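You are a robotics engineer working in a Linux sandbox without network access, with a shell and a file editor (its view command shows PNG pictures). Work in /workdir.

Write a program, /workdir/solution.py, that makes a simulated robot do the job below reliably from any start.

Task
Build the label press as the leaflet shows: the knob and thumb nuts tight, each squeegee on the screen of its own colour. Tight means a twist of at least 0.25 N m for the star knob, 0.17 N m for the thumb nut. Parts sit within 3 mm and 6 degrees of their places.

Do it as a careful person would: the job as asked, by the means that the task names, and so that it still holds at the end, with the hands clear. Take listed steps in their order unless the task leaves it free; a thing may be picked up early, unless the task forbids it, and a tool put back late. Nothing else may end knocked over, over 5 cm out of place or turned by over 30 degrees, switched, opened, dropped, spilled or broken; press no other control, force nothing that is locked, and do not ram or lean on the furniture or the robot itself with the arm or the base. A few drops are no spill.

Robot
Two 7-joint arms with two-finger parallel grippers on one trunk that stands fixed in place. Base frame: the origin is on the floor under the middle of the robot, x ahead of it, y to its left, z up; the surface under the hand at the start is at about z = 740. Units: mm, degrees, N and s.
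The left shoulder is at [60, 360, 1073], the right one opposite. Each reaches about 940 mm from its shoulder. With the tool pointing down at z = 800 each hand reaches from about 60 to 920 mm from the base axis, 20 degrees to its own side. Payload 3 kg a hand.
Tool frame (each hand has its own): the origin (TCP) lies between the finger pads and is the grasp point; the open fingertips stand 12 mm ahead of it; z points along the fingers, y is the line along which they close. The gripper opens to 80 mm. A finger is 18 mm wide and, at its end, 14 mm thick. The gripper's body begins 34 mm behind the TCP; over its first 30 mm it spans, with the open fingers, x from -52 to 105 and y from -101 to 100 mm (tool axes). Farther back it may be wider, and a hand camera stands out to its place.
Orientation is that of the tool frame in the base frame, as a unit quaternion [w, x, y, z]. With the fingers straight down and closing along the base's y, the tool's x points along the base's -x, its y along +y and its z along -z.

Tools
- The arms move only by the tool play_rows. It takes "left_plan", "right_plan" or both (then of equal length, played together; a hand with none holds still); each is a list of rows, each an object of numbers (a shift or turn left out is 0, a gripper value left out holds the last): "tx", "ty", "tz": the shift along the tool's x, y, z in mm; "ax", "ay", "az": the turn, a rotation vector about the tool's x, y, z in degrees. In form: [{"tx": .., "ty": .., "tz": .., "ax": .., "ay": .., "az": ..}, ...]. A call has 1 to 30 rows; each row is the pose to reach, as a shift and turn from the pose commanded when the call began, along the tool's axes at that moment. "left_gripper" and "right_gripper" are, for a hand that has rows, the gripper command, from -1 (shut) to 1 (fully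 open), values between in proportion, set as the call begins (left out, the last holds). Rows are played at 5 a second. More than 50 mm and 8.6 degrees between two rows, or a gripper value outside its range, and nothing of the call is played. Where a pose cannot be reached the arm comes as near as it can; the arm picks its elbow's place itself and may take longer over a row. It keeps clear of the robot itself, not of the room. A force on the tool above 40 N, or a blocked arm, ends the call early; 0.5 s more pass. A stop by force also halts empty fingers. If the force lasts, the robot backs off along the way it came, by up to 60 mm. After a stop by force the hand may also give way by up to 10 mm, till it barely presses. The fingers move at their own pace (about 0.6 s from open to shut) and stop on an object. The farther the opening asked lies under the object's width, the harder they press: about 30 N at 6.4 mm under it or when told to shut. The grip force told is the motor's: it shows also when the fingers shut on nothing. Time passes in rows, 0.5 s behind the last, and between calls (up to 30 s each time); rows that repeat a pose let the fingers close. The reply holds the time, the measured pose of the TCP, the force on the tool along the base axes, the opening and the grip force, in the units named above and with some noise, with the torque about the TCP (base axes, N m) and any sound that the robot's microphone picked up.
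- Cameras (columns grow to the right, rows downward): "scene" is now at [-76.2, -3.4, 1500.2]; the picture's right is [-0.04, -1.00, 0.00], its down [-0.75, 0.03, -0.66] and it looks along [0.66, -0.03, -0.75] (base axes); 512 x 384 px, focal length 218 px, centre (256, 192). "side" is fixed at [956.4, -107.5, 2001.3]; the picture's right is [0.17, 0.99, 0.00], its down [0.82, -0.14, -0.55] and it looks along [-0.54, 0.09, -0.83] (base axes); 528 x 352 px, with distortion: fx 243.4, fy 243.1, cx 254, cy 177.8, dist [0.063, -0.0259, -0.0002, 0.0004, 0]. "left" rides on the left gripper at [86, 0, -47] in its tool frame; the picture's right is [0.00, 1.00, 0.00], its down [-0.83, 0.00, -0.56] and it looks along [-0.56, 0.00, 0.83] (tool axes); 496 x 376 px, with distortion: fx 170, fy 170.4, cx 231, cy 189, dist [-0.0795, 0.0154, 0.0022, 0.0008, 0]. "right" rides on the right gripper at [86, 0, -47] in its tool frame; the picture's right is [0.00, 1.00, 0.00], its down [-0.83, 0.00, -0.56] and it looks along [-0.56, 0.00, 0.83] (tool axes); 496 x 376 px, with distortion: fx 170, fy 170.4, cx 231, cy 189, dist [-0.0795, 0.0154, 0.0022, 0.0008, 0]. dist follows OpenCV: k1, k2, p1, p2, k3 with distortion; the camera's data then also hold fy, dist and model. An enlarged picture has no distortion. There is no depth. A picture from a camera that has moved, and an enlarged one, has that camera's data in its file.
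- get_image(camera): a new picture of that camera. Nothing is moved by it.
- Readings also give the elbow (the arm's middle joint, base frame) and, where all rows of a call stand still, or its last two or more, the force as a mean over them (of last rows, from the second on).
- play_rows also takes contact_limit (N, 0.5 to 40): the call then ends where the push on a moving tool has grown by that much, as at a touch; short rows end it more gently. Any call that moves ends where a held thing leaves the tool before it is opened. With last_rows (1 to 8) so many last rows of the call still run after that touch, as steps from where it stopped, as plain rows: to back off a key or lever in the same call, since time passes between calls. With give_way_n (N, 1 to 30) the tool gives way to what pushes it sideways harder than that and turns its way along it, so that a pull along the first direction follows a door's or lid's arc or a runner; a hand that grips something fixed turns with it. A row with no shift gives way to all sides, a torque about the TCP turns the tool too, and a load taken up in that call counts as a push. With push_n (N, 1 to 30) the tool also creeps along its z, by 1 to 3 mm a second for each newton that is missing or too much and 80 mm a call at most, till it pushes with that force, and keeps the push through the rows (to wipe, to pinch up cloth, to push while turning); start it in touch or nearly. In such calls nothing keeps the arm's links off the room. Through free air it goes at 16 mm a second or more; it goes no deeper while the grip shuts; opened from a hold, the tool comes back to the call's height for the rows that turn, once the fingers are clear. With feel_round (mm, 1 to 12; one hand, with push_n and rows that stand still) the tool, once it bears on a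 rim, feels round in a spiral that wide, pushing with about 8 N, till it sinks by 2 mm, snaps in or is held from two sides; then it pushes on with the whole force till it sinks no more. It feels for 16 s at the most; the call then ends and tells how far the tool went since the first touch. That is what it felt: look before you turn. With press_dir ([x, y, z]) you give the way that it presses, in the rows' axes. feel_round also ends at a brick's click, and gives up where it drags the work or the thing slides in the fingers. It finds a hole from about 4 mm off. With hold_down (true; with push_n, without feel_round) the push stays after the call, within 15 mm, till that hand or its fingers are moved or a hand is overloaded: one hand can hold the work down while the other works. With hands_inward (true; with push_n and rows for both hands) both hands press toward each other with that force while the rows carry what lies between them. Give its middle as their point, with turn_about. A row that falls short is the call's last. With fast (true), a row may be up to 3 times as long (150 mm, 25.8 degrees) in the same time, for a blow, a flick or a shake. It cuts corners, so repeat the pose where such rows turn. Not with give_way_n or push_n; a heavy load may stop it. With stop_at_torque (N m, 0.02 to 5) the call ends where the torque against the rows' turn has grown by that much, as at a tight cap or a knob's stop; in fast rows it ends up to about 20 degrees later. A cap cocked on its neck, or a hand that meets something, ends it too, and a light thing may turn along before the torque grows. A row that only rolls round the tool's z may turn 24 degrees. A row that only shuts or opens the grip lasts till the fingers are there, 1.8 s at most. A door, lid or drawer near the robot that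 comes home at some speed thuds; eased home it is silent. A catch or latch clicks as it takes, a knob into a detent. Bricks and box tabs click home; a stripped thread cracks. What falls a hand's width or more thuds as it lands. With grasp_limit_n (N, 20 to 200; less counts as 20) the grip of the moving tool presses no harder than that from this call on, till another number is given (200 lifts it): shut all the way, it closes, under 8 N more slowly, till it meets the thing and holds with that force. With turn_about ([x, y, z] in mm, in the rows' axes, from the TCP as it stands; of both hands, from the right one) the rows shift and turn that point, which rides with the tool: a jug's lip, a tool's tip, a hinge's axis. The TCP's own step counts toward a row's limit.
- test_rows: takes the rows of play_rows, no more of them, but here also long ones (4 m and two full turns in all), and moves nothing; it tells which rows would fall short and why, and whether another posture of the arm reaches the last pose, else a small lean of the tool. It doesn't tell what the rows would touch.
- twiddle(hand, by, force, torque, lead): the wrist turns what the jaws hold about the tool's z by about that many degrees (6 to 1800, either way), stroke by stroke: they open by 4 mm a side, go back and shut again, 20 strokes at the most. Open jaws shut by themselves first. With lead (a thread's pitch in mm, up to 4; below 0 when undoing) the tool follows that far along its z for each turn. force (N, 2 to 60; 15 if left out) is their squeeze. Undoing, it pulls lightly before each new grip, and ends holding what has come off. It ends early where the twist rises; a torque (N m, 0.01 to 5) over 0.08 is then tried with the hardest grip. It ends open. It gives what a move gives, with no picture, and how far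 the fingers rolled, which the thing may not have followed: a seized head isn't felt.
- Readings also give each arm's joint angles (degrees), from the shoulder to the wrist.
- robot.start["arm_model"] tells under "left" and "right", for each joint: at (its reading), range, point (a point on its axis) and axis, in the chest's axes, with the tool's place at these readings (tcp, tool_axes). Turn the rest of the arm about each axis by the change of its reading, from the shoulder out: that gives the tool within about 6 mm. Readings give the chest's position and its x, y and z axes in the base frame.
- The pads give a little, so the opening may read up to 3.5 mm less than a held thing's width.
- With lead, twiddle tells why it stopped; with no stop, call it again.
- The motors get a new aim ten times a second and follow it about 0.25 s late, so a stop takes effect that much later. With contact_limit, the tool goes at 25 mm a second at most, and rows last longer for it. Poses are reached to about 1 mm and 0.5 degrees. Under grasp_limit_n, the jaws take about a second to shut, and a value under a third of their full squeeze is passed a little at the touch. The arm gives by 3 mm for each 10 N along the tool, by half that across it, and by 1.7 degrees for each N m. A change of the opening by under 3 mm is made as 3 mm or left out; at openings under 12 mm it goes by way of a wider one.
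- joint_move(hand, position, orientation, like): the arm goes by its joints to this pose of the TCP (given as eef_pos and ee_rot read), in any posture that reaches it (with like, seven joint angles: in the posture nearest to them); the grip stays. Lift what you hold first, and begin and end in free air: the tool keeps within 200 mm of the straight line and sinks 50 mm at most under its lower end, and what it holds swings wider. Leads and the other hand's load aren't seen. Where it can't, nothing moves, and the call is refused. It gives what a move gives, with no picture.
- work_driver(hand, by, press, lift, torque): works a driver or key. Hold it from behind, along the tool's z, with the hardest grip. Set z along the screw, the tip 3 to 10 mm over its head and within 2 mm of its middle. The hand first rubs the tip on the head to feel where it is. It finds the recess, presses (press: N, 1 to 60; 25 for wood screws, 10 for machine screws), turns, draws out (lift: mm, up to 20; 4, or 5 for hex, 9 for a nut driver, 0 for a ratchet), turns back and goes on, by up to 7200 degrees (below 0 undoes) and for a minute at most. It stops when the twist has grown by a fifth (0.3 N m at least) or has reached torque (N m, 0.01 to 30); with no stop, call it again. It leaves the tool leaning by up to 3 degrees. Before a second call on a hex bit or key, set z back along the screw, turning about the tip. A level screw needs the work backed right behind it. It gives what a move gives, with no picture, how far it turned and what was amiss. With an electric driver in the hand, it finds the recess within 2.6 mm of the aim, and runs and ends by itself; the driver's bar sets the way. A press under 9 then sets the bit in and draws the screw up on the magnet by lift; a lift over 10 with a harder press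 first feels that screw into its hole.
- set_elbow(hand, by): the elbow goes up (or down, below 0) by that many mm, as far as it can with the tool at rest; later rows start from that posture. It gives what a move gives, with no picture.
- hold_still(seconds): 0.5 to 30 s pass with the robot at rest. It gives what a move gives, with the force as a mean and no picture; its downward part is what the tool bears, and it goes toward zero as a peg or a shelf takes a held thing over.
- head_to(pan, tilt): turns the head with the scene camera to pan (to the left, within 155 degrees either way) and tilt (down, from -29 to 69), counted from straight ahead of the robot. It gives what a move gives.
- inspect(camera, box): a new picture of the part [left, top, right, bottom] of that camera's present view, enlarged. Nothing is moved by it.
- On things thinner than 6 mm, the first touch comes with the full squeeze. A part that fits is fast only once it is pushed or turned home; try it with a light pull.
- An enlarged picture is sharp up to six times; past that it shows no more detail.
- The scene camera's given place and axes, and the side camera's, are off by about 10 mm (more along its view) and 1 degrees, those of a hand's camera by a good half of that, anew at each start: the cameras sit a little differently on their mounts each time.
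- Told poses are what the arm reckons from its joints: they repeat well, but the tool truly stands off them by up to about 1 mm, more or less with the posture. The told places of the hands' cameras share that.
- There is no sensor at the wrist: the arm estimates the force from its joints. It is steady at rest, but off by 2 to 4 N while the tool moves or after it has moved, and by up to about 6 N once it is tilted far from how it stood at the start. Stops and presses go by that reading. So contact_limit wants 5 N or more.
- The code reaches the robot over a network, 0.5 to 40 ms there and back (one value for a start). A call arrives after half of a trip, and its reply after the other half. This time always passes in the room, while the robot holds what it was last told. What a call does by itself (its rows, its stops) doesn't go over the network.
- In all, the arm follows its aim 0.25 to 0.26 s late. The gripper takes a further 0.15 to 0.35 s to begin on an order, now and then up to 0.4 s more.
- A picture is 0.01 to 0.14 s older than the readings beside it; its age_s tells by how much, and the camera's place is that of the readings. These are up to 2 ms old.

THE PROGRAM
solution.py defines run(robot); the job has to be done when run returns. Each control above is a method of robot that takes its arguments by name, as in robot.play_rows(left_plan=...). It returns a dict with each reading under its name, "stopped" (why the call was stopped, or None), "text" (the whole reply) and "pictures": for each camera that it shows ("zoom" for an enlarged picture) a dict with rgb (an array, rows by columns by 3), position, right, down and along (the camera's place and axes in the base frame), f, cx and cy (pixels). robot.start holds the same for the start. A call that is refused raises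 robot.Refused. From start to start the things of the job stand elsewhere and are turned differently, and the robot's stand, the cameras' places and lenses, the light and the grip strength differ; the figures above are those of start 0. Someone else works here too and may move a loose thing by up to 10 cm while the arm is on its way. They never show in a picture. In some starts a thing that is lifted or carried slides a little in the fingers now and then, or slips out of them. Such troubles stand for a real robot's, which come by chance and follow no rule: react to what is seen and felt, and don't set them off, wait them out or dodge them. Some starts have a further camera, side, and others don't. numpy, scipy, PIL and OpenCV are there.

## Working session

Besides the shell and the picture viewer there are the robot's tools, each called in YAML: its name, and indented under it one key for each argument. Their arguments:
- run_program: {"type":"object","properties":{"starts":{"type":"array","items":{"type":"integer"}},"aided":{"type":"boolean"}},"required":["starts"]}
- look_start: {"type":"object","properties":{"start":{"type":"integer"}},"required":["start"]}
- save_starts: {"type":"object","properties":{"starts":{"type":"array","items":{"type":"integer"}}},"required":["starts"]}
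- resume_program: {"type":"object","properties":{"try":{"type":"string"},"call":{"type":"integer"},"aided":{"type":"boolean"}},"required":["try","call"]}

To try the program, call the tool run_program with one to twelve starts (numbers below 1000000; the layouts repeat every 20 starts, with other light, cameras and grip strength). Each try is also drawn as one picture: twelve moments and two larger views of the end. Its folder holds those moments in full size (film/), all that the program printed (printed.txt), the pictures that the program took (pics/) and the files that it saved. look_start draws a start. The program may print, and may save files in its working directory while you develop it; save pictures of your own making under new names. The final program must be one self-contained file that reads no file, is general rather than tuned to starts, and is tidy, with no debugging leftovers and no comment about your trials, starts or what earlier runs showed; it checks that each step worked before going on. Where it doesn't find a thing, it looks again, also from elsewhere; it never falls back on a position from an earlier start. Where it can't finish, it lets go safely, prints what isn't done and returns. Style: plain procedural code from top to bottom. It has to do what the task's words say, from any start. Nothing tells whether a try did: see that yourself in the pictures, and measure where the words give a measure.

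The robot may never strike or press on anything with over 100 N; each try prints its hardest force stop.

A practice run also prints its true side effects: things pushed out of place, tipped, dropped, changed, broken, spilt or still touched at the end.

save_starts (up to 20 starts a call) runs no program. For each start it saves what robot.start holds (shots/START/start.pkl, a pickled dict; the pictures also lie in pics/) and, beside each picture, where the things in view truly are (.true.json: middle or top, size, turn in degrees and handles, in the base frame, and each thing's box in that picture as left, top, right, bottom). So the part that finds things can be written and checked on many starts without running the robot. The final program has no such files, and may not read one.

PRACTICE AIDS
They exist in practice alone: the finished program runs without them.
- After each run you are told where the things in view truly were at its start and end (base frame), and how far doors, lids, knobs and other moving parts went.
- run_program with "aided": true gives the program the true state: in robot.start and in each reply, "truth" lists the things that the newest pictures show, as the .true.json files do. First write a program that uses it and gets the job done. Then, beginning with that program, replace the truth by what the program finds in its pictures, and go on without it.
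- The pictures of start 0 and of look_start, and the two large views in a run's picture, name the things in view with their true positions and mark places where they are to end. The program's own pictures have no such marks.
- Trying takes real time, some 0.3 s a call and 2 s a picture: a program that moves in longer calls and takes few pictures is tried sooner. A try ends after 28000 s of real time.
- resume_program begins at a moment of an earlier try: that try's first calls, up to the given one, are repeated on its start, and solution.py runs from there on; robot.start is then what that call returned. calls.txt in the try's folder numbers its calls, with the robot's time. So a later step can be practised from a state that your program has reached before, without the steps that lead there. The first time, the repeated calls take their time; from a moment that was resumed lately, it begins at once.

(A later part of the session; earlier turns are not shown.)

```bash
cd /workdir && sed -n 481,970p solution.py
```

```text
        shift = goal[:3, 3] - start[:3, 3]
        count = int(max(norm(shift) / step, np.hypot(yaw, norm(tilt)) / 7.5)) + 1
        shares = np.arange(1, min(count, 22) + 1) / count
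        reply = play(hand, [frame(start[:3, 3] + s * shift, turn_z(s * yaw) @ start[:3, :3] @ turn_by(s * tilt))
                            for s in shares])
        if reply["stopped"]:
            raise Trouble(f"the {hand} hand was {reply['stopped']}")
        if count <= 22:
            break


def miss_of(hand, goal):
    error = inv(tool_of(hand)) @ goal
    return norm(error[:3, 3]), np.degrees(Rotation.from_matrix(error[:3, :3]).magnitude())


def move_exactly(hand, goal):
    for _ in range(3):
        move(hand, goal, 15.0)
        settle()
        if np.abs(tool_of(hand) - goal)[:3, 3].max() < 0.65 and miss_of(hand, goal)[1] < 0.55:
            break


def lower(hand, level, step):
    """Goes straight down, slowly, to this level or until it touches. Tells if it got there untouched."""
    start = tool_of(hand)
    depth = start[2, 3] - level
    count = int(np.clip(depth / step, 2, 27))
    poses = [shifted(start, -depth * min(1, k / count) * UP) for k in range(1, count + 3)]
    stopped = play(hand, poses, contact_limit=8)["stopped"]
    settle()
    return not stopped


def roll(hand, degrees, sink):
    """Sinks by so much and turns the hand clockwise about its own axis."""
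    rows = [{"tz": sink, "az": float(angle)} for angle in np.linspace(0, degrees, int(abs(degrees) / 23.5) + 2)]
    stopped = act("play_rows", **{hand + "_plan": rows})["stopped"]
    if stopped:
        raise Trouble(f"the {hand} hand was {stopped}")


def lifted(pose):
    """The pose at the height for travel at least, or higher by as much as the camera hangs under the fingers."""
    lowest = min(pose[2, 3], apply(pose, (110, 0, -44))[2])
    return shifted(pose, max(0.0, TRAVEL_Z - lowest) * UP)


def rise(hand):
    if miss_of(hand, lifted(tool_of(hand)))[0] > 5:
        move(hand, lifted(tool_of(hand)), 25.0)


def arrive(hand, goal):
    """Goes straight to the pose and tells if the hand got there."""
    for step in (35.0, 25.0):
        move(hand, goal, step)
        if miss_of(hand, goal)[0] < 6 and miss_of(hand, goal)[1] < 5:
            return True
    return False


def skew_of(hand):
    """How far the arm has wound itself round the shoulder."""
    return abs(wrap(reading(hand, "joint angles")[0] + SIDE[hand] * bearing_of(hand, tool_of(hand)[:3, 3])))


def travel(hand, goal):
    """Goes up, across at a safe height and down to the pose, by way of the parking place if the arm is wound up."""
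    above = lifted(goal)
    for again in (False, True):
        rise(hand)
        if again or (skew_of(hand) > 55 and miss_of(hand, above)[0] > 100):
            park(hand)
        if arrive(hand, above) and (goal[2, 3] > above[2, 3] - 1 or arrive(hand, goal)):
            return
    raise Trouble(f"the {hand} hand did not get to where it was sent")


def set_jaws(hand, opening):
    act("play_rows", **{hand + "_plan": [{"tz": 0.0}] * 4, hand + "_gripper": float(np.clip(opening / 40 - 1, -1, 1))})
    if reading(hand, "gripper_width") < opening - 3:
        act("hold_still", seconds=1.0)
    return reading(hand, "gripper_width")


def unwind(hand, ahead, shoulder, elbow):
    """Takes the hand high up on its own side, so far ahead, with its joints bent about so. Tells if that worked."""
    pose = pointing_down((ahead, 400 * SIDE[hand], 1030))
    if not arrive(hand, pose) or skew_of(hand) > 20:
        try:
            act("joint_move", hand=hand, position=pose[:3, 3].tolist(), orientation=[0, 0, 1, 0],
                like=[-6, shoulder, 0, elbow, 0, 55, -6])
        except Trouble:
            return False
    return True


def park(hand):
    """Takes the hand out of the way. An arm that is wound up far can only unwind while its upper arm stands upright."""
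    rise(hand)
    for ahead in (590, 560, 620):
        if unwind(hand, 430, -28, 153):
            break
        unwind(hand, ahead, 0, 125)


# ---------------------------------------------------------------- the hand cameras

def camera_of(hand):
    return tool_of(hand) @ state["mount"][hand]


def photograph(hand, points):
    """An enlarged picture that takes in these points."""
    settle()
    wide = dict(state["wide"][hand], pose=camera_of(hand))
    pixels = pixels_of(wide, points)
    size = np.array(wide["image"].shape[1::-1], float)
    span = size * np.clip((np.ptp(pixels, axis=0) / size).max(), 1 / 6, 0.95)
    corner = np.clip((pixels.min(0) + pixels.max(0) - span) / 2, 0, size - span)
    reply = act("inspect", camera=hand, box=[int(round(v)) for v in np.r_[corner, corner + span]])
    view = make_view(reply["pictures"]["zoom"], wide["pose"])
    view.update(hand=hand, tool=tool_of(hand))
    view["screened"] = [(hand_solids(reading(hand, "gripper_width")), view["tool"], 1.2)]
    if state["held"]:
        view["screened"].append((SOLIDS[kind_of(state["held"])], view["tool"] @ state["in hand"], 2.0))
    return view


def ring_round(centre, radius):
    angles = np.radians(np.arange(0, 360, 30))
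    return centre + radius * np.c_[np.cos(angles), np.sin(angles), 0 * angles]


def viewpoint(hand, target, distance, yaw=0.0, slant=15.0, lean=0.0):
    """The tool pose whose camera sees the target from this distance, slant degrees off the tool's axis."""
    pose = pointing_down((0, 0, 0), yaw, lean)
    sight = np.array([-np.sin(np.radians(slant)), 0, np.cos(np.radians(slant))])
    return shifted(pose, target - apply(pose, state["mount"][hand][:3, 3] + distance * sight))


def rays_of(view, pixels):
    flat_rays = (np.asarray(pixels, float) - view["centre"]) / view["focal"]
    return unit(np.c_[flat_rays, np.ones(len(flat_rays))])


def texture_marks(view, middle):
    """SIFT marks of the table, taken from the picture as it would look from straight above."""
    steps = np.arange(-220, 220, 0.8)
    x, y = np.meshgrid(middle[0] + steps, middle[1] + steps)
    pixels = pixels_of(view, np.dstack([x, y, np.full(x.shape, BOARD_Z)]))
    grey = cv2.cvtColor(sample(view["image"], pixels).astype(np.uint8), cv2.COLOR_RGB2GRAY)
    mask = inside(view, pixels, 12).astype(np.uint8)
    finder = cv2.SIFT_create(1500, contrastThreshold=0.008, enable_precise_upscale=True)
    marks, codes = finder.detectAndCompute(grey, mask)
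    places = middle + np.array([(steps[0] + 0.8 * m.pt[0], steps[0] + 0.8 * m.pt[1], 0) for m in marks])
    return places, rays_of(view, pixels_of(view, places)), codes


def mount_from_texture(views, middle, mount):
    """The camera's pose on the hand that makes the rays to the same marks meet."""
    pairs = []
    for (one, a), (two, b) in itertools.combinations([(v["tool"], texture_marks(v, middle)) for v in views], 2):
        found = [(m.queryIdx, m.trainIdx) for m, second in cv2.BFMatcher().knnMatch(a[2], b[2], k=2)
                 if m.distance < 0.78 * second.distance and norm(a[0][m.queryIdx] - b[0][m.trainIdx]) < 45]
        if found:
            i, j = np.array(found).T
            pairs.append((one, a[1][i], two, b[1][j]))

    def gaps(change):
        trial = mount @ frame(change[:3], turn_by(change[3:]))
        misses = [change / [40, 40, 40, 4, 4, 4]]
        for one, rays_one, two, rays_two in pairs:
            one, two = one @ trial, two @ trial
            misses.append(unit(np.cross(rays_one @ one[:3, :3].T, rays_two @ two[:3, :3].T)) @ (two - one)[:3, 3])
        return np.concatenate(misses)

    change = np.zeros(6)
    for scale in (4.0, 1.5, 0.5):
        change = least_squares(gaps, change, loss="cauchy", f_scale=scale).x
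    return mount @ frame(change[:3], turn_by(change[3:])), int((np.abs(gaps(change)) < 1.0).sum())


def tray_middle(hand):
    return np.array([605.0, 310.0 * SIDE[hand], BOARD_Z])


def survey(hand):
    """Pictures of this hand's side of the table from several wrist turns."""
    views = []
    for distance, yaw, slant, lean in ((330, 0, 12, 0), (280, 85, 22, 0), (280, 165, 18, 0),
                                       (270, 60, 30, -15), (270, -55, 25, 0), (290, 0, 15, 22)):
        travel(hand, viewpoint(hand, tray_middle(hand), distance, -yaw * SIDE[hand], slant, lean))
        act("hold_still", seconds=1.0)
        views.append(photograph(hand, ring_round(tray_middle(hand), 0.58 * distance)))
    return views


def calibrate(hand):
    """Finds how the camera sits on the hand and how it renders wood. Returns the survey's views."""
    picture = state["robot"].start["pictures"][hand]
    axes = state["start tool"][hand][:3, :3].T @ np.array([picture["right"], picture["down"], picture["along"]]).T
    state["mount"][hand] = frame((86, 0, -47), Rotation.from_matrix(axes).as_matrix())
    state["wide"][hand] = make_view(picture, None)
    views = []
    for _ in range(2):
        views += survey(hand)
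        state["mount"][hand], marks = mount_from_texture(views, tray_middle(hand), state["mount"][hand])
        if marks > 200:
            break
    else:
        raise Trouble(f"the {hand} camera could not be calibrated")
    for view in views:
        view["pose"] = view["tool"] @ state["mount"][hand]
    state["wood"][hand] = np.median([np.median(np.log(view["image"] + 8), (0, 1)) for view in views], 0)
    return views


# ---------------------------------------------------------------- finding parts by colour and outline

# Colours as log(red / green) and log(blue / green), each less that of the table's wood.
TINTS = {"wood": (0.0, 0.0), "grey": (-0.15, 0.22), "red": (0.95, 0.24), "yellow": (0.08, -0.75),
         "blue": (-0.45, 0.8), "orange": (0.46, -0.37), "green": (-0.45, 0.12), "violet": (0.0, 0.6)}
PAINT = {"base": "green", "platen": "light", "spacer": "black", "ring": "yellow", "collar": "light", "hub": "grey",
         "pin": "orange", "knob": "grey", "nut": "yellow", "leaflet": "light"}
OUTLINE_LEVEL = {"base": 9, "platen": 42, "spacer": 29, "ring": 9, "collar": 7, "hub": 7, "pin": 44, "knob": 19,
                 "nut": 15, "screen": 13, "squeegee": 36}
CELL = 1.5


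def hand_mask(view):
    """Which pixels show the hand or what it holds."""
    height, width = view["image"].shape[:2]
    pixels = np.mgrid[2:width:4, 2:height:4].T
    eye = view["pose"][:3, 3]
    points = apply(view["pose"], 400 * rays_of(view, pixels.reshape(-1, 2)))
    hidden = sum(blocked(solids, apply(inv(place), points), apply(inv(place), eye), margin + 1)
                 for solids, place, margin in view["screened"])
    return cv2.resize(hidden.reshape(pixels.shape[:2]).astype(np.float32), (width, height)) > 0


def paint_map(view, name):
    """How much each pixel looks like this part's colour, from 0 to 1; NaN on the hand."""
    paint = PAINT.get(kind_of(name), name.split()[0])
    if paint not in view:
        logs = np.log(view["image"] + 8) - state["wood"][view["hand"]]
        nearness = {tint: 1 / np.square(1e-3 + np.square(logs[..., ::2] - logs[..., 1:2] - centre).sum(2))
                    for tint, centre in TINTS.items()}
        shade = {"black": 0.3 - 1.5 * logs.mean(2), "light": 1.0 + 1.5 * logs.mean(2)}.get(paint, 1.0)
        share = nearness.get(paint, nearness["grey"]) / sum(nearness.values())
        view[paint] = np.where(hand_mask(view), np.nan, share * np.clip(shade, 0, 1)).astype(np.float32)
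    return view[paint]


def level_grid(centre, reach, z):
    steps = CELL * np.arange(-int(reach / CELL), int(reach / CELL) + 1)
    x, y = np.meshgrid(centre[0] + steps, centre[1] + steps)
    return np.c_[x.ravel(), y.ravel(), np.full(x.size, z)], x.shape


def paint_at(views, name, points, shape):
    """How well the views agree that these points have the part's colour."""
    values = []
    for view in views:
        pixels = pixels_of(view, points).reshape(shape + (2,))
        values.append(np.where(inside(view, pixels, 1), sample(paint_map(view, name), pixels), np.nan))
    values = np.ma.masked_invalid(values)
    return (values.mean(0) * (0.4 + 0.6 * np.sqrt(values.min(0)))).filled(0.0)


def outline_kernel(kind, pose, level):
    """Weights that sum the colour inside the part's outline at this level, less that in a band round it."""
    points, shape = level_grid((0, 0), RADIUS[kind] + 10, level)
    if is_fallen(pose):
        solid = blocked(painted_solids(kind), apply(inv(pose), points - 50 * UP), apply(inv(pose), 1e5 * UP), 0.0)
    else:
        points = apply(inv(pose), points)
        solid = distance_to(SOLIDS[kind], points) < 0
        for _, centre, radius, _ in (s for s in SOLIDS[kind] if s[0] == "hole" and s[3] < points[0, 2] + 3):
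            solid &= norm(points[:, :2] - centre, axis=1) > radius
    solid = solid.reshape(shape).astype(np.float32)
    band = cv2.dilate(solid, cv2.getStructuringElement(cv2.MORPH_ELLIPSE, (7, 7))) - solid
    return solid / solid.sum() - band / band.sum()


def others_than(*names, margin=0.5):
    return [(SOLIDS[kind_of(name)], pose, margin) for name, pose in state["pose"].items() if name not in names]


def moving_with(name):
    """A part of the press takes the rest of the press with it."""
    return state["fitted"] if name in state["fitted"] else [name]


def like_turns(kind):
    """The turns about z that leave the part as it was."""
    return [flat(0, 0, 0, yaw) for yaw in range(0, 360, PERIOD.get(kind, 30))]


def set_pose(name, pose, parts):
    """Notes the part's pose, turned the like way that is nearest to the last one, and moves these parts with it."""
    last = state["pose"].setdefault(name, pose)
    change = max((pose @ turn @ inv(last) for turn in like_turns(kind_of(name))), key=np.trace)
    for part in parts:
        state["pose"][part] = change @ state["pose"][part]


def rests_of(name):
    """The poses over the origin in which the part may rest, the one that it starts in first."""
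    kind = kind_of(name)
    if name in state["fitted"]:
        return [flat(0, 0, TABLE_Z if kind == "base" else state["pose"][name][2, 3])]
    floors = [BOARD_Z, TABLE_Z, TABLE_Z + 13] + [TABLE_Z + 61] * ("hub" in state["fitted"])
    rests = [flat(0, 0, floor) for floor in ([BOARD_Z + HOLDER[kind]] if kind in HOLDER else floors)]
    for floor, tilt in itertools.product(floors, TILTS.get(kind, ())):
        pose = frame(rotation=turn_by([tilt, 0, 0]))
        pose = shifted(pose, -middle_of(name, pose))
        rests.append(shifted(pose, (floor - lowest_level(name, pose)) * UP))
    return rests


def is_borne(name, pose):
    """Whether there is something for the part to rest on there."""
    foot = np.r_[middle_of(name, pose)[:2], lowest_level(name, pose)]
    return name in state["fitted"] or foot[2] < BOARD_Z + 3 or any(
        distance_to(solids, apply(inv(place), [foot])) < 6 for solids, place, _ in others_than(name))


def outline_matches(views, name, centre, reach, rest):
    """The few poses, resting so, at which the part's colour and outline fit best, with their scores."""
    kind = kind_of(name)
    level = middle_of(name, rest)[2] if is_fallen(rest) else rest[2, 3] + OUTLINE_LEVEL[kind]
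    points, shape = level_grid(centre, reach + RADIUS[kind], level)
    paint = paint_at(views, name, points, shape).astype(np.float32)
    for solids, pose, _ in others_than(*moving_with(name)):
        near = norm(points[:, :2] - pose[:2, 3], axis=1) < 150
        paint.ravel()[np.flatnonzero(near)[distance_to(solids, apply(inv(pose), points[near])) < 2]] = 0
    period = 360 if 0 < tilt_of(rest) < 179 else PERIOD.get(kind, 1)
    yaws = np.arange(0, period, min(15.0, 250 / RADIUS[kind]))
    scores = np.array([cv2.filter2D(paint, -1, outline_kernel(kind, flat(0, 0, 0, yaw) @ rest, level),
                                    borderType=cv2.BORDER_CONSTANT).ravel() for yaw in yaws])
    matches = []
    for _ in range(5):
        turn, cell = np.unravel_index(scores.argmax(), scores.shape)
        matches.append((scores[turn, cell], flat(*points[cell, :2], 0, yaws[turn]) @ rest))
        alike = np.abs(wrap(yaws - yaws[turn])) < (60 if period == 360 else 360)
        scores[np.ix_(alike, norm(points - points[cell], axis=1) < RADIUS[kind])] = -1
    return [(score, pose) for score, pose in matches if score > max(0.3, 0.75 * matches[0][0])]


def locate(views, name, centre, reach, rests):
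    """Searches the views for the part, up to reach from this centre. Notes its pose and tells if it was found."""
    best, others = 0.35, others_than(*moving_with(name))
    matches = [match for rest in rests for match in outline_matches(views, name, centre, reach, rest)]
    for (score, pose), yaw in itertools.product(matches, TRIAL_YAWS.get(name, (0,))):
        spread = (4, 4, 0.05, 0.01, 0.01, 15 if is_fallen(pose) else 5)
        pose, support = refine(views, shown_solids(name, pose), pose @ flat(0, 0, 0, yaw), spread, others,
                               frame(middle_of(name, pose)), 4.0)
        if score ** 0.5 * support > best and is_borne(name, pose):
            best = score ** 0.5 * support
            set_pose(name, pose if is_fallen(pose) else flat(*pose[:3, 3], yaw_of(pose)), moving_with(name))
    return best > 0.35


def look_down(hand, target, yaw, points, slants=(6, 15, 25, 35, 45)):
    """A picture from above the target, with the hand turned to this yaw or as near to it as it can."""
    for turn, slant in itertools.product((0, 30, -30, 70, -70), slants):
        pose = viewpoint(hand, target, (TRAVEL_Z + 47 - target[2]) / np.cos(np.radians(slant)), yaw + turn, slant)
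        pose[2, 3] = TRAVEL_Z
        if free_to_turn(hand, pose):
            break
    travel(hand, pose)
    return photograph(hand, points)


def look_closer(hand, name):
    """Looks from three sides how the part lies, and tells if it is there."""
    middle = middle_of(name, state["pose"][name])
    views = [look_down(hand, middle, yaw * SIDE[hand], ring_round(middle, RADIUS[kind_of(name)] + 35), (25, 35, 15, 45))
             for yaw in (-100, -10, 70)]
    return locate(views, name, middle, 25, rests_of(name))


def search(hand, name, centre):
    """Looks for the part round this place, then farther off, each time from two sides."""
    for offset in ((0, 0), (-130, 0), (0, 150), (0, -150), (110, 0)):
        spot, views = np.r_[centre[:2] + offset, BOARD_Z], []
        for yaw in (0, -85 * SIDE[hand]):
            pose = viewpoint(hand, spot, 290, yaw, 20)
            if free_to_turn(hand, pose):
                travel(hand, pose)
                views.append(photograph(hand, ring_round(spot, 180)))
        found = views and locate(views, name, spot, 170, rests_of(name))
        if found and (name in state["fitted"] or look_closer(hand, name)):
            return
    raise Trouble(f"the {name} was not found")


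def find_press(hand):
    """Finds the press anew by the last large part that was put on it."""
    mark = [name for name in state["fitted"] if RADIUS[kind_of(name)] > 80][-1]
    search(hand, mark, state["pose"][mark][:3, 3])


def locate_leaflet(views):
    """Finds the foot of the standing leaflet, the longest straight edge of white, so that the hands keep off it."""
    points, shape = level_grid((800, 0), 480, TABLE_Z + 2)
    white = cv2.erode(paint_at(views, "leaflet", points, shape).astype(np.float32), np.ones((3, 9))) > 0.3
    fronts = points[np.flatnonzero(white & ~np.roll(white, 1, axis=1))] - (4 * CELL, 0, 0)
    fronts, best = fronts[fronts[:, 0] > 700], []
    for yaw in np.arange(-30, 30, 0.5):
        local = fronts @ turn_z(yaw)
        counts, ends = np.histogram(local[:, 0], np.arange(500, 1200, 2.0))
        line = local[np.abs(local[:, 0] - ends[counts.argmax()] - 1) < 4]
        if len(line) > max(len(best), 100):
            best, middle = line, np.percentile(line, (1, 99), axis=0).mean(0)
            state["pose"]["leaflet"] = flat(*(turn_z(yaw) @ middle)[:2], TABLE_Z, yaw)


# ---------------------------------------------------------------- choosing grips

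@functools.lru_cache
def hand_points(opening):
    """Points all over the front of the hand, with its camera."""
    pieces = []
    for _, low, high, _ in [s for s in hand_solids(opening) if s[0] == "box"] + [box(55, 110, -18, 18, -75, -44)]:
        low = np.maximum(low, (-200, -200, -75))
        axes = [np.linspace(a, b, int((b - a) / step) + 2) for a, b, step in zip(low, high, (4, 4, 10))]
        pieces.append(np.stack(np.meshgrid(*axes), -1).reshape(-1, 3))
    return np.vstack(pieces)


def awkwardness(hand, tool, opening, things):
    """Grows as the hand comes near these things or the end of its reach; endless if the pose can't be used."""
    if not within_reach(hand, tool):
        return np.inf
    points, gaps = apply(tool, hand_points(opening)), [99.0]
    for name, pose in things.items():
        kind, local = kind_of(name), apply(inv(pose), points)
        near = (norm(local[:, :2], axis=1) < RADIUS[kind] + 15) & (local[:, 2] < HEIGHT[kind] + 15)
        if near.any():
            gaps.append(distance_to(SOLIDS[kind], local[near]).min())
    if min(gaps) < 0.3:
        return np.inf
    strain = (twist_of(hand, tool) / 190) ** 4 + np.exp((stretch_of(hand, tool) - 720) / 25)
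    return np.exp(-np.array(gaps) / 4).sum() + strain


def free_to_turn(hand, tool):
    """Whether the hand reaches this pose and can turn round there without touching the leaflet."""
    leaflet = state["pose"].get("leaflet", flat(1e4, 0, 0))
    return within_reach(hand, tool) and distance_to(SOLIDS["leaflet"], apply(inv(leaflet) @ tool, [(0, 0, -45)])) > 108


def view_is_barred(hand, tool, name):
    """Whether another part would stand between the camera and the fingers."""
    eye = (tool @ state["mount"][hand])[:3, 3]
    return any(blocked(solids, apply(inv(pose), [tool[:3, 3]]), apply(inv(pose), eye), 4.0)[0]
               for solids, pose, _ in others_than(name))


def seat_of(name):
    return state["pose"][PLAN[name][1]] @ PLAN[name][2]


def jaws_for(width):
    return min(80.0, width + 10.0)


def best_turn(hand, name, grip, width, lying):
    """Of the like ways to seat the part, the one that suits the hand best: its cost and turn.

    A square part is not turned from the way it was lying without need.
    """
    options = []
    for turn in like_turns(kind_of(name)):
        seat = seat_of(name) @ turn @ flat(0, 0, SLIDE.get(name, 0))
        cost = awkwardness(hand, seat @ grip, jaws_for(width), {**state["pose"], name: seat})
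        if PERIOD.get(kind_of(name)) == 90 and abs(yaw_of(inv(lying) @ seat)) > 45:
            cost += 2.0
        options.append((cost, turn))
    return min(options, key=lambda option: option[0])


def plain_grips(ways):
    """The tool's poses on the part for these ways to hold it, each with the width there and a cost by its rank."""
    return [(pointing_down(point, yaw), width, 2.0 * (rank > 0))
            for rank, (point, width, yaws) in enumerate(ways) for yaw in yaws]
```

```bash
cd /workdir && sed -n 971,1460p solution.py
```

```text
def leaning_grips(name):
    """Grips with the hand leaning, the jaws closing level and all of it just clear of what the part lies on."""
    pose, grips = state["pose"][name], []
    floor = lowest_level(name, pose)
    for (grip, width, _), lean in itertools.product(plain_grips(GRIPS[kind_of(name)]), range(-180, 180, 5)):
        tool = pose @ grip @ frame(rotation=turn_by([0, lean, 0]))
        if tool[2, 2] < -0.6 and abs(tool[2, 1]) < 0.25:
            raised = shifted(tool, max(0.0, floor + 1 - apply(tool, hand_points(width))[:, 2].min()) * UP)
            over = raised[2, 3] - max(tool[2, 3], middle_of(name, pose)[2])
            if over < 10:
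                grips.append((inv(pose) @ raised, width, max(0.0, over / 10)))
    return grips


def tilt_left(grip):
    """How far from upright the part held so must be let go, the hand leaning as far as a table allows."""
    return min(tilt_of(pointing_down((0, 0, 0), 0, lean) @ inv(grip)) for lean in range(-50, 35, 5))


def choose_grip(hand, name, grips, cost_after):
    """Of these grips the one that suits both taking the part and what comes after, or None if there is no room.

    A grip counts as worse for each time that it has been tried on this part.
    """
    best, choice = np.inf, None
    for grip, width, cost in grips:
        tool = state["pose"][name] @ grip
        cost += awkwardness(hand, tool, jaws_for(width), state["pose"]) + 3 * view_is_barred(hand, tool, name)
        cost += sum(np.trace(tried[:3, :3].T @ tool[:3, :3]) > 2.9 for tried in state["tried"])
        if cost < best and cost + cost_after(grip, width) < best:
            best, choice = cost + cost_after(grip, width), (grip, width)
    return choice


def free_spot(name):
    """Of the places that parts as large have left on the board, the one with the most room round it."""
    def room(spot):
        return min(distance_to(solids, apply(inv(pose), [spot, spot + 55 * UP])).min()
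                   for solids, pose, _ in others_than(name))

    spots = [home for part, home in state["home"].items() if PLAN[part][0] == PLAN[name][0]
             and RADIUS[kind_of(part)] >= RADIUS[kind_of(name)] and part in state["fitted"] + [name]]
    return max(spots, key=room)


def pose_to_set_down(hand, name):
    """The tool's pose that has the held part on a free spot: upright, or else lying so that it is easy to take."""
    spot, opening, options = free_spot(name), jaws_for(state["width"]), []
    for yaw, lean in itertools.product(ANY_TURN, range(-50, 45, 5)):
        tool = pointing_down((0, 0, 0), yaw, lean)
        part = tool @ state["in hand"]
        lowest = lowest_level(name, part)
        fall = max(0.0, lowest + 1 - apply(tool, hand_points(opening))[:, 2].min())
        tool = shifted(tool, spot - middle_of(name, part) * (1, 1, 0) + (fall - lowest) * UP)
        cost = awkwardness(hand, tool, opening, state["pose"]) + fall / 4
        cost += abs(tilt_of(part) - 90 * (kind_of(name) in HOLDER)) / 10
        if tilt_of(part) > 45:
            next_tool = pointing_down(spot + 16 * UP, np.degrees(np.arctan2(part[1, 2], part[0, 2])), -45)
            cost += min(5.0, awkwardness(hand, next_tool, opening, state["pose"]))
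        options.append((cost, tool))
    cost, tool = min(options, key=lambda option: option[0])
    if cost == np.inf:
        raise Trouble(f"there is no room to set the {name} down")
    return tool


# ---------------------------------------------------------------- measuring and taking

def outline_of(name, pose, border=6.0):
    """Points round the posed part that a picture of it should take in."""
    points = edges_of(SOLIDS[kind_of(name)], np.array([1.0, 1.0, 1e4]), 12.0)[0]
    points = np.vstack([points, points * (1, 1, 0)])
    return apply(pose, points + border * unit(points - points.mean(0)))


def measure(views, name, reach, shifts=((0, 0, 0),)):
    """Measures the part where it is thought to be, or shifted from there so. Gives the share of its edges met."""
    spread = (reach, reach, 0.1 if len(views) == 1 else 1.5, 0.05, 0.05, reach)
    starts, others = [shifted(state["pose"][name], shift) for shift in shifts], others_than(name)
    trials = [refine(views, shown_solids(name, pose), pose, spread, others, frame(middle_of(name, pose)), reach)
              for pose in starts]
    pose, support = max(trials, key=lambda trial: trial[1])
    if support > 0.45:
        set_pose(name, pose, moving_with(name) if name in ("base", "hub") else [name])
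    return support


def trim_camera(hand, name):
    """Corrects the camera's height on the hand by how far a large part seems to be off the level it rests on."""
    pose = state["pose"][name]
    error = pose[2, 3] - rests_of(name)[0][2, 3]
    if RADIUS[kind_of(name)] >= 40 and abs(error) < 4 and not is_fallen(pose):
        change = np.clip(0.8 * error, -2, 2) * UP
        state["mount"][hand] = shifted(state["mount"][hand], change)
        state["pose"][name] = shifted(pose, -change)


def reach_for(hand, name, grip, width):
    """Takes the open jaws down round the part, checking from two sides where it is."""
    pose, state["width"] = state["pose"][name], width
    set_jaws(hand, jaws_for(width))
    above = look_down(hand, apply(pose, grip[:3, 3] * (1, 1, 0.5)), heading_of(pose @ grip), outline_of(name, pose, 12))
    if measure([above], name, 3.0) < 0.45:
        raise Trouble(f"the {name} is not where it was")
    hover = (HEIGHT[kind_of(name)] - grip[2, 3] + (42 if is_fallen(pose) else 22)) * UP
    travel(hand, shifted(state["pose"][name] @ grip, hover))
    close = photograph(hand, outline_of(name, state["pose"][name], 9))
    if not is_fallen(pose):
        sight = unit((state["pose"][name] - above["pose"])[:3, 3])
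        depths = (0,) if kind_of(name) in HOLDER else (0, -4.5, 4.5, -9, 9)
        measure([above, close], name, 2.0, np.outer(depths, sight))
    if UNSEEN < measure([close], name, 2.0 if is_fallen(pose) else 1.0) < 0.45:
        raise Trouble(f"the {name} is not where it was")
    trim_camera(hand, name)
    goal = state["pose"][name] @ grip
    move_exactly(hand, shifted(goal, hover))
    if not lower(hand, goal[2, 3], 3.0) and miss_of(hand, goal)[0] > 3:
        raise Trouble(f"something is in the way at the {name}")


def shut_on(hand, name):
    if abs(set_jaws(hand, 0) - state["width"] + 1) > 4:
        raise Trouble(f"the {name} is not between the jaws")


def note_hold(hand, name):
    """Looks where the part lies in the shut jaws."""
    last = state["pose"][name]
    view = photograph(hand, outline_of(name, last))
    pose, support = refine([view], shown_solids(name, last), last, (0.3, 2, 0.3, 0.1, 0.1, 3), others_than(name),
                           flat(*view["tool"][:3, 3], heading_of(view["tool"])))
    state["in hand"] = inv(view["tool"]) @ (pose if support > 0.4 else last)


def holding(hand):
    return bool(state["held"]) and reading(hand, "gripper_width") > state["width"] - 5


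def lift(hand, name):
    note_hold(hand, name)
    state.update(held=name, taken_at=tool_of(hand))
    del state["pose"][name]
    move(hand, shifted(tool_of(hand), 30 * UP), 8.0)
    rise(hand)


def is_on_thread(name):
    pose = inv(seat_of(name)) @ state["pose"][name]
    return (kind_of(name) in THREAD_PITCH and norm(pose[:2, 3]) < 2.5 and abs(pose[2, 3]) < ENGAGED[kind_of(name)]
            and not is_fallen(pose))


def plan_grip(hand, name):
    """Chooses how to take the part. Gives the grip, its width and whether the part must then be set down anew.

    Off the boards other things may stand about, so there the hand leans as little as it can.
    """
    kind, pose, on_thread = kind_of(name), state["pose"][name], is_on_thread(name)
    on_board = abs(lowest_level(name, pose) - BOARD_Z) < 2.5

    def fitting(grip, width):
        lean = 180 - tilt_of(grip)
        return best_turn(hand, name, grip, width, pose)[0] + lean / 20 if lean < 62 else np.inf

    def setting_down(grip, _):
        return (tilt_left(grip) if on_board and kind not in HOLDER else 180 - tilt_of(pose @ grip)) / 10

    choice = None
    if not is_fallen(pose):
        ways = GRIPS[kind][1:] if on_thread and kind == "nut" else GRIPS[kind]
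        choice = choose_grip(hand, name, plain_grips(ways), fitting)
    if not choice and on_board and kind in HOLDER:
        choice = choose_grip(hand, name, leaning_grips(name), fitting)
    if choice:
        return *choice, False
    choice = None if on_thread else choose_grip(hand, name, leaning_grips(name), setting_down)
    if choice:
        return *choice, True
    raise Trouble(f"there is no room to grip the {name}")


def take(hand, name):
    """Grips the part and lifts it, unless it is on its thread already."""
    on_thread = is_on_thread(name)
    grip, width, state["to set down"] = plan_grip(hand, name)
    state["tried"].append(state["pose"][name] @ grip)
    reach_for(hand, name, grip, width)
    shut_on(hand, name)
    if not on_thread:
        lift(hand, name)


def let_go(hand):
    set_jaws(hand, jaws_for(state["width"]))
    state["held"] = None
    move(hand, shifted(tool_of(hand), 25 * UP), 6.0)
    rise(hand)


def set_down(hand, tool):
    """Lowers the held part till it touches, with the tool at this pose."""
    name = state["held"]
    above = shifted(tool, (ENTRY[kind_of(name)] + 15) * UP)
    travel(hand, above)
    move_exactly(hand, above)
    lower(hand, tool[2, 3] - 1, 2.0)
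    state["held"], state["pose"][name] = None, tool @ state["in hand"]


# ---------------------------------------------------------------- fitting

def entry_of(name):
    """The place where the part meets its pins or its hole."""
    return apply(seat_of(name), (0, 46 * (kind_of(name) == "screen"), 0.7 * ENTRY[kind_of(name)]))


def measure_carrier(hand, name, yaw):
    """Measures, from above the seat, the part that carries this one. Returns the picture."""
    carrier = PLAN[name][1]
    for again in (False, True):
        if again:
            find_press(hand)
        view = look_down(hand, entry_of(name), yaw, ring_round(entry_of(name), 70))
        if measure([view], carrier, 3.0, [(0, 0, 0), *ring_round(0, 6.0)[::2]]) > 0.45:
            return view
    raise Trouble(f"the {carrier} is not where it was")


def line_up(hand, name):
    """Brings the held part just over its seat. Returns the tool's level with the part seated."""
    turn = best_turn(hand, name, inv(state["in hand"]), state["width"], state["taken_at"] @ state["in hand"])[1]

    def seated():
        return seat_of(name) @ turn @ inv(state["in hand"])

    above = measure_carrier(hand, name, heading_of(seated()))
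    hover = (ENTRY[kind_of(name)] + 14) * UP
    travel(hand, shifted(seated(), hover))
    measure([above, photograph(hand, ring_round(entry_of(name), 50))], PLAN[name][1], 1.5)
    move_exactly(hand, shifted(seated(), hover))
    return seated()[2, 3]


def pose_on_seat(hand, name):
    """Looks for the part on or just over its seat. Gives its pose on the seat, or None."""
    kind, seat = kind_of(name), seat_of(name)
    view = photograph(hand, outline_of(name, seat, 12))
    view["screened"] = view["screened"][:1]
    yaws = TRIAL_YAWS.get(kind, (0,))
    spread = (0.6, 0.6, 2, 2, 2, 2 * len(yaws))
    trials = [refine([view], SOLIDS[kind], seat @ flat(0, 0, z, yaw), spread, others_than(name))
              for z in np.arange(0, min(ENTRY[kind], 20) + 2, 3.5) for yaw in yaws]
    pose, support = max(trials, key=lambda trial: trial[1])
    return inv(seat) @ pose if support > PROOF.get(kind, 0.55) else None


def is_engaged(hand, name, level):
    """Whether the part has gone on far enough; it may have sunk in the fingers, so a high stop gets a look."""
    if not holding(hand):
        raise Trouble(f"the {name} slipped")
    if tool_of(hand)[2, 3] - level < ENGAGED[kind_of(name)]:
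        return True
    pose = pose_on_seat(hand, name)
    return pose is not None and pose[2, 3] < ENGAGED[kind_of(name)]


def insert(hand, name):
    """Lowers the held part on to its seat, and feels for the way in if it stops short."""
    level = line_up(hand, name)
    lower(hand, level + SLIDE.get(name, -1.5), 1.5)
    if not is_engaged(hand, name, level):
        act("play_rows", **{hand + "_plan": [{"tz": 0.0}] * 2}, push_n=8, feel_round=3,
            press_dir=(-tool_of(hand)[2, :3]).tolist())
        settle()
        if not is_engaged(hand, name, level):
            raise Trouble(f"the {name} did not go on")
    state["held"], state["pose"][name] = None, seat_of(name)


def centre_jaws(hand, name, height):
    goal = pointing_down(apply(seat_of(name), (0, 0, height)), heading_of(tool_of(hand)))
    if miss_of(hand, goal)[0] > 0.9 or miss_of(hand, goal)[1] > 0.7:
        move_exactly(hand, goal)


def twiddle(hand, name, by, force, torque):
    """Tells if the twist reached the torque."""
    stopped = act("twiddle", hand=hand, by=by, force=force, torque=torque, lead=THREAD_PITCH[kind_of(name)])["stopped"]
    if stopped and "torque" not in stopped:
        raise Trouble(f"turning the {name}, {stopped}")
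    return bool(stopped)


def tighten_knob(hand):
    """Screws the knob down till the twist rises, then gives it a harder turn with the deepest grip."""
    tight = twiddle(hand, "knob", 360, 15, 0.34)
    for _ in range(7):
        if not tight:
            centre_jaws(hand, "knob", 17.5)
            tight = twiddle(hand, "knob", 720, 15, 0.34)
    if not tight:
        raise Trouble("the knob does not get tight")
    for _ in range(2):
        centre_jaws(hand, "knob", 15.3)
        if twiddle(hand, "knob", 90, 60, 0.52):
            break


def take_fresh_hold(hand, name, degrees):
    """Opens the jaws only a little, since the knob is close by, turns the hand back so far and shuts them again."""
    if set_jaws(hand, state["width"] + 7) < state["width"] + 4:
        raise Trouble("the jaws did not open")
    roll(hand, -degrees, -1.0)
    centre_jaws(hand, name, 20.0)
    shut_on(hand, name)


def tighten_nut(hand, name):
    """Runs the nut down in long strokes, then tries the twist with the jaws across the hub's arm, clear of the knob."""
    roll(hand, twist_of(hand, tool_of(hand)) + 120, 1.0)
    for strokes in (10, 2, 2, 2, 2):
        for _ in range(strokes):
            take_fresh_hold(hand, name, 120 - twist_of(hand, tool_of(hand)))
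            roll(hand, twist_of(hand, tool_of(hand)) + 120, 1.0)
        take_fresh_hold(hand, name, 40 + (yaw_of(seat_of(name)) + 70 - heading_of(tool_of(hand))) % 180)
        if twiddle(hand, name, 40, 60, 0.22):
            return
    raise Trouble(f"the {name} does not get tight")


def put_on(hand, name, anew):
    """One go at the part; with anew, a part that is still held is first put back. Tells if it was put on."""
    if not state["held"]:
        take(hand, name)
    elif anew:
        set_down(hand, state["taken_at"])
        return False
    if state["to set down"]:
        set_down(hand, pose_to_set_down(hand, name))
        return False
    if state["held"]:
        insert(hand, name)
    if name == "knob":
        tighten_knob(hand)
    elif kind_of(name) == "nut":
        tighten_nut(hand, name)
    return True


def check_seated(hand, name, spot):
    """Tells if the part, last known at this spot, is on its seat. If it isn't, finds out where it is."""
    yaw, found = heading_of(tool_of(hand)), None
    for turn in (0, 60, -60) if norm((spot - seat_of(name)[:3, 3])[:2]) < 90 else ():
        state["pose"][name] = seat_of(name)
        if turn:
            measure_carrier(hand, name, yaw + turn)
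        pose = pose_on_seat(hand, name)
        if pose is not None:
            if pose[2, 3] < 2.3 and (name != "hub" or abs(yaw_of(pose)) < 4):
                state["pose"][name] = seat_of(name)
                return True
            found = seat_of(name) @ flat(*pose[:3, 3], yaw_of(pose))
    if found is None:
        search(hand, name, spot)
    else:
        state["pose"][name] = found
    return False


def fit(name):
    """Puts the part on and checks it, and takes it up again wherever it ends if that did not work."""
    hand, loose, may_be_done = PLAN[name][0], False, False
    state["tried"] = []
    for attempt in range(20):
        try:
            if not loose:
                may_be_done = False
                may_be_done = put_on(hand, name, attempt % 3 == 2)
            spot = state["pose"].setdefault(name, frame(tool_of(hand)[:3, 3]))[:3, 3]
            let_go(hand)
            if check_seated(hand, name, spot) and may_be_done:
                state["fitted"].append(name)
                return
            loose = False
        except Trouble as trouble:
            print(f"{name}: {trouble}")
            act("hold_still", seconds=2.0)
            loose = not holding(hand)
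            may_be_done |= name not in state["pose"] and kind_of(name) not in THREAD_PITCH
    raise Trouble(f"the {name} could not be fitted")


# ---------------------------------------------------------------- the job

def find_parts(hand):
    views = calibrate(hand)
    names = [name for name in PLAN if PLAN[name][0] == hand]
    for name in sorted(names, key=lambda name: -RADIUS[kind_of(name)]):
        if not locate(views, name, tray_middle(hand), 220, rests_of(name)[:1]):
            search(hand, name, tray_middle(hand))
        state["home"][name] = np.r_[state["pose"][name][:2, 3], BOARD_Z]
        if kind_of(name) in HOLDER:
            state["pose"][name + "-holder"] = flat(*state["home"][name], yaw_of(state["pose"][name]))
    park(hand)
    return views


def slide_base(handle, goal):
    """Hooks the open jaws over the base's peg or post and draws it to this place."""
    pull = (goal - apply(state["pose"]["base"], handle)) * (1, 1, 0)
    yaw = np.degrees(np.arctan2(pull[1], pull[0])) - yaw_of(state["pose"]["base"])
    choice = choose_grip("right", "base", plain_grips([(handle, 22, (yaw + 90, yaw - 90))]), lambda *_: 0.0)
    if not choice:
        raise Trouble("there is no room to take hold of the base")
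    try:
        reach_for("right", "base", *choice)
        pull = (goal - tool_of("right")[:3, 3]) * (1, 1, 0)
        move("right", shifted(tool_of("right"), pull + 8 * unit(pull)), 5.0)
        move("right", shifted(tool_of("right"), -7 * unit(pull)), 3.0)
    except Trouble as trouble:
        print("base:", trouble)
    let_go("right")


def draw_base_near():
    """Slides the base to where both hands reach all round the press and no screen will hang over the squeegees."""
    search("right", "base", np.array([620.0, 0.0]))
    yaw = yaw_of(state["pose"]["base"])
    rack = min(state["pose"][f"{colour} squeegee"][1, 3] for colour in COLOURS)
    goal = flat(575, min(10, rack - 203), TABLE_Z, np.clip(-78, yaw - 25, yaw + 25)) @ flat(0, -POST[1], 0)
    for _ in range(8):
        astray = [handle for handle in BASE_HANDLES
                  if norm((apply(goal, handle) - apply(state["pose"]["base"], handle))[:2]) > 6]
        if not astray:
            break
        slide_base(astray[0], apply(goal, astray[0]))
        search("right", "base", goal[:3, 3])


def prepare():
    park("left")
    locate_leaflet(find_parts("right") + find_parts("left"))
    draw_base_near()


def build():
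    for name, (hand, _, _) in PLAN.items():
        other = "left" if hand == "right" else "right"
        if tool_of(other)[2, 3] < 1000:
            park(other)
        fit(name)


def put_back():
    """Puts a part that is still held back where it was taken."""
    if state["held"]:
        set_down(PLAN[state["held"]][0], state["taken_at"])


def clear_hands():
    """Opens a hand that is still down at the work, and parks both."""
    for hand in SIDE:
        if tool_of(hand)[2, 3] < TRAVEL_Z - 10:
            let_go(hand)
        park(hand)


def run(robot):
    state.update(robot=robot, readings=robot.start, settled=True, mount={}, wide={}, wood={}, pose={}, home={},
                 fitted=["base"], tried=[], held=None, width=70.0)
    state["start tool"] = {hand: tool_of(hand) for hand in SIDE}
    for steps in ((prepare, build), (put_back,), (clear_hands,)):
        try:
            for step in steps:
                step()
        except (Trouble, ValueError, IndexError, cv2.error) as trouble:
            print("Stopped:", trouble)
    missing = [name for name in PLAN if name not in state["fitted"]]
    print("Not done: " + ", ".join(missing) if missing else "The label press is built.")
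```

```bash
cd /workdir && cmp solution.py runs/032_start123/solution.py && echo "solution.py is the file that was tried"; grep -ho "held thing left the tool" runs/032_start*/printed.txt | wc -l; grep -h "not where it was" runs/032_start*/printed.txt | wc -l
```

```text
solution.py is the file that was tried
5
5
```

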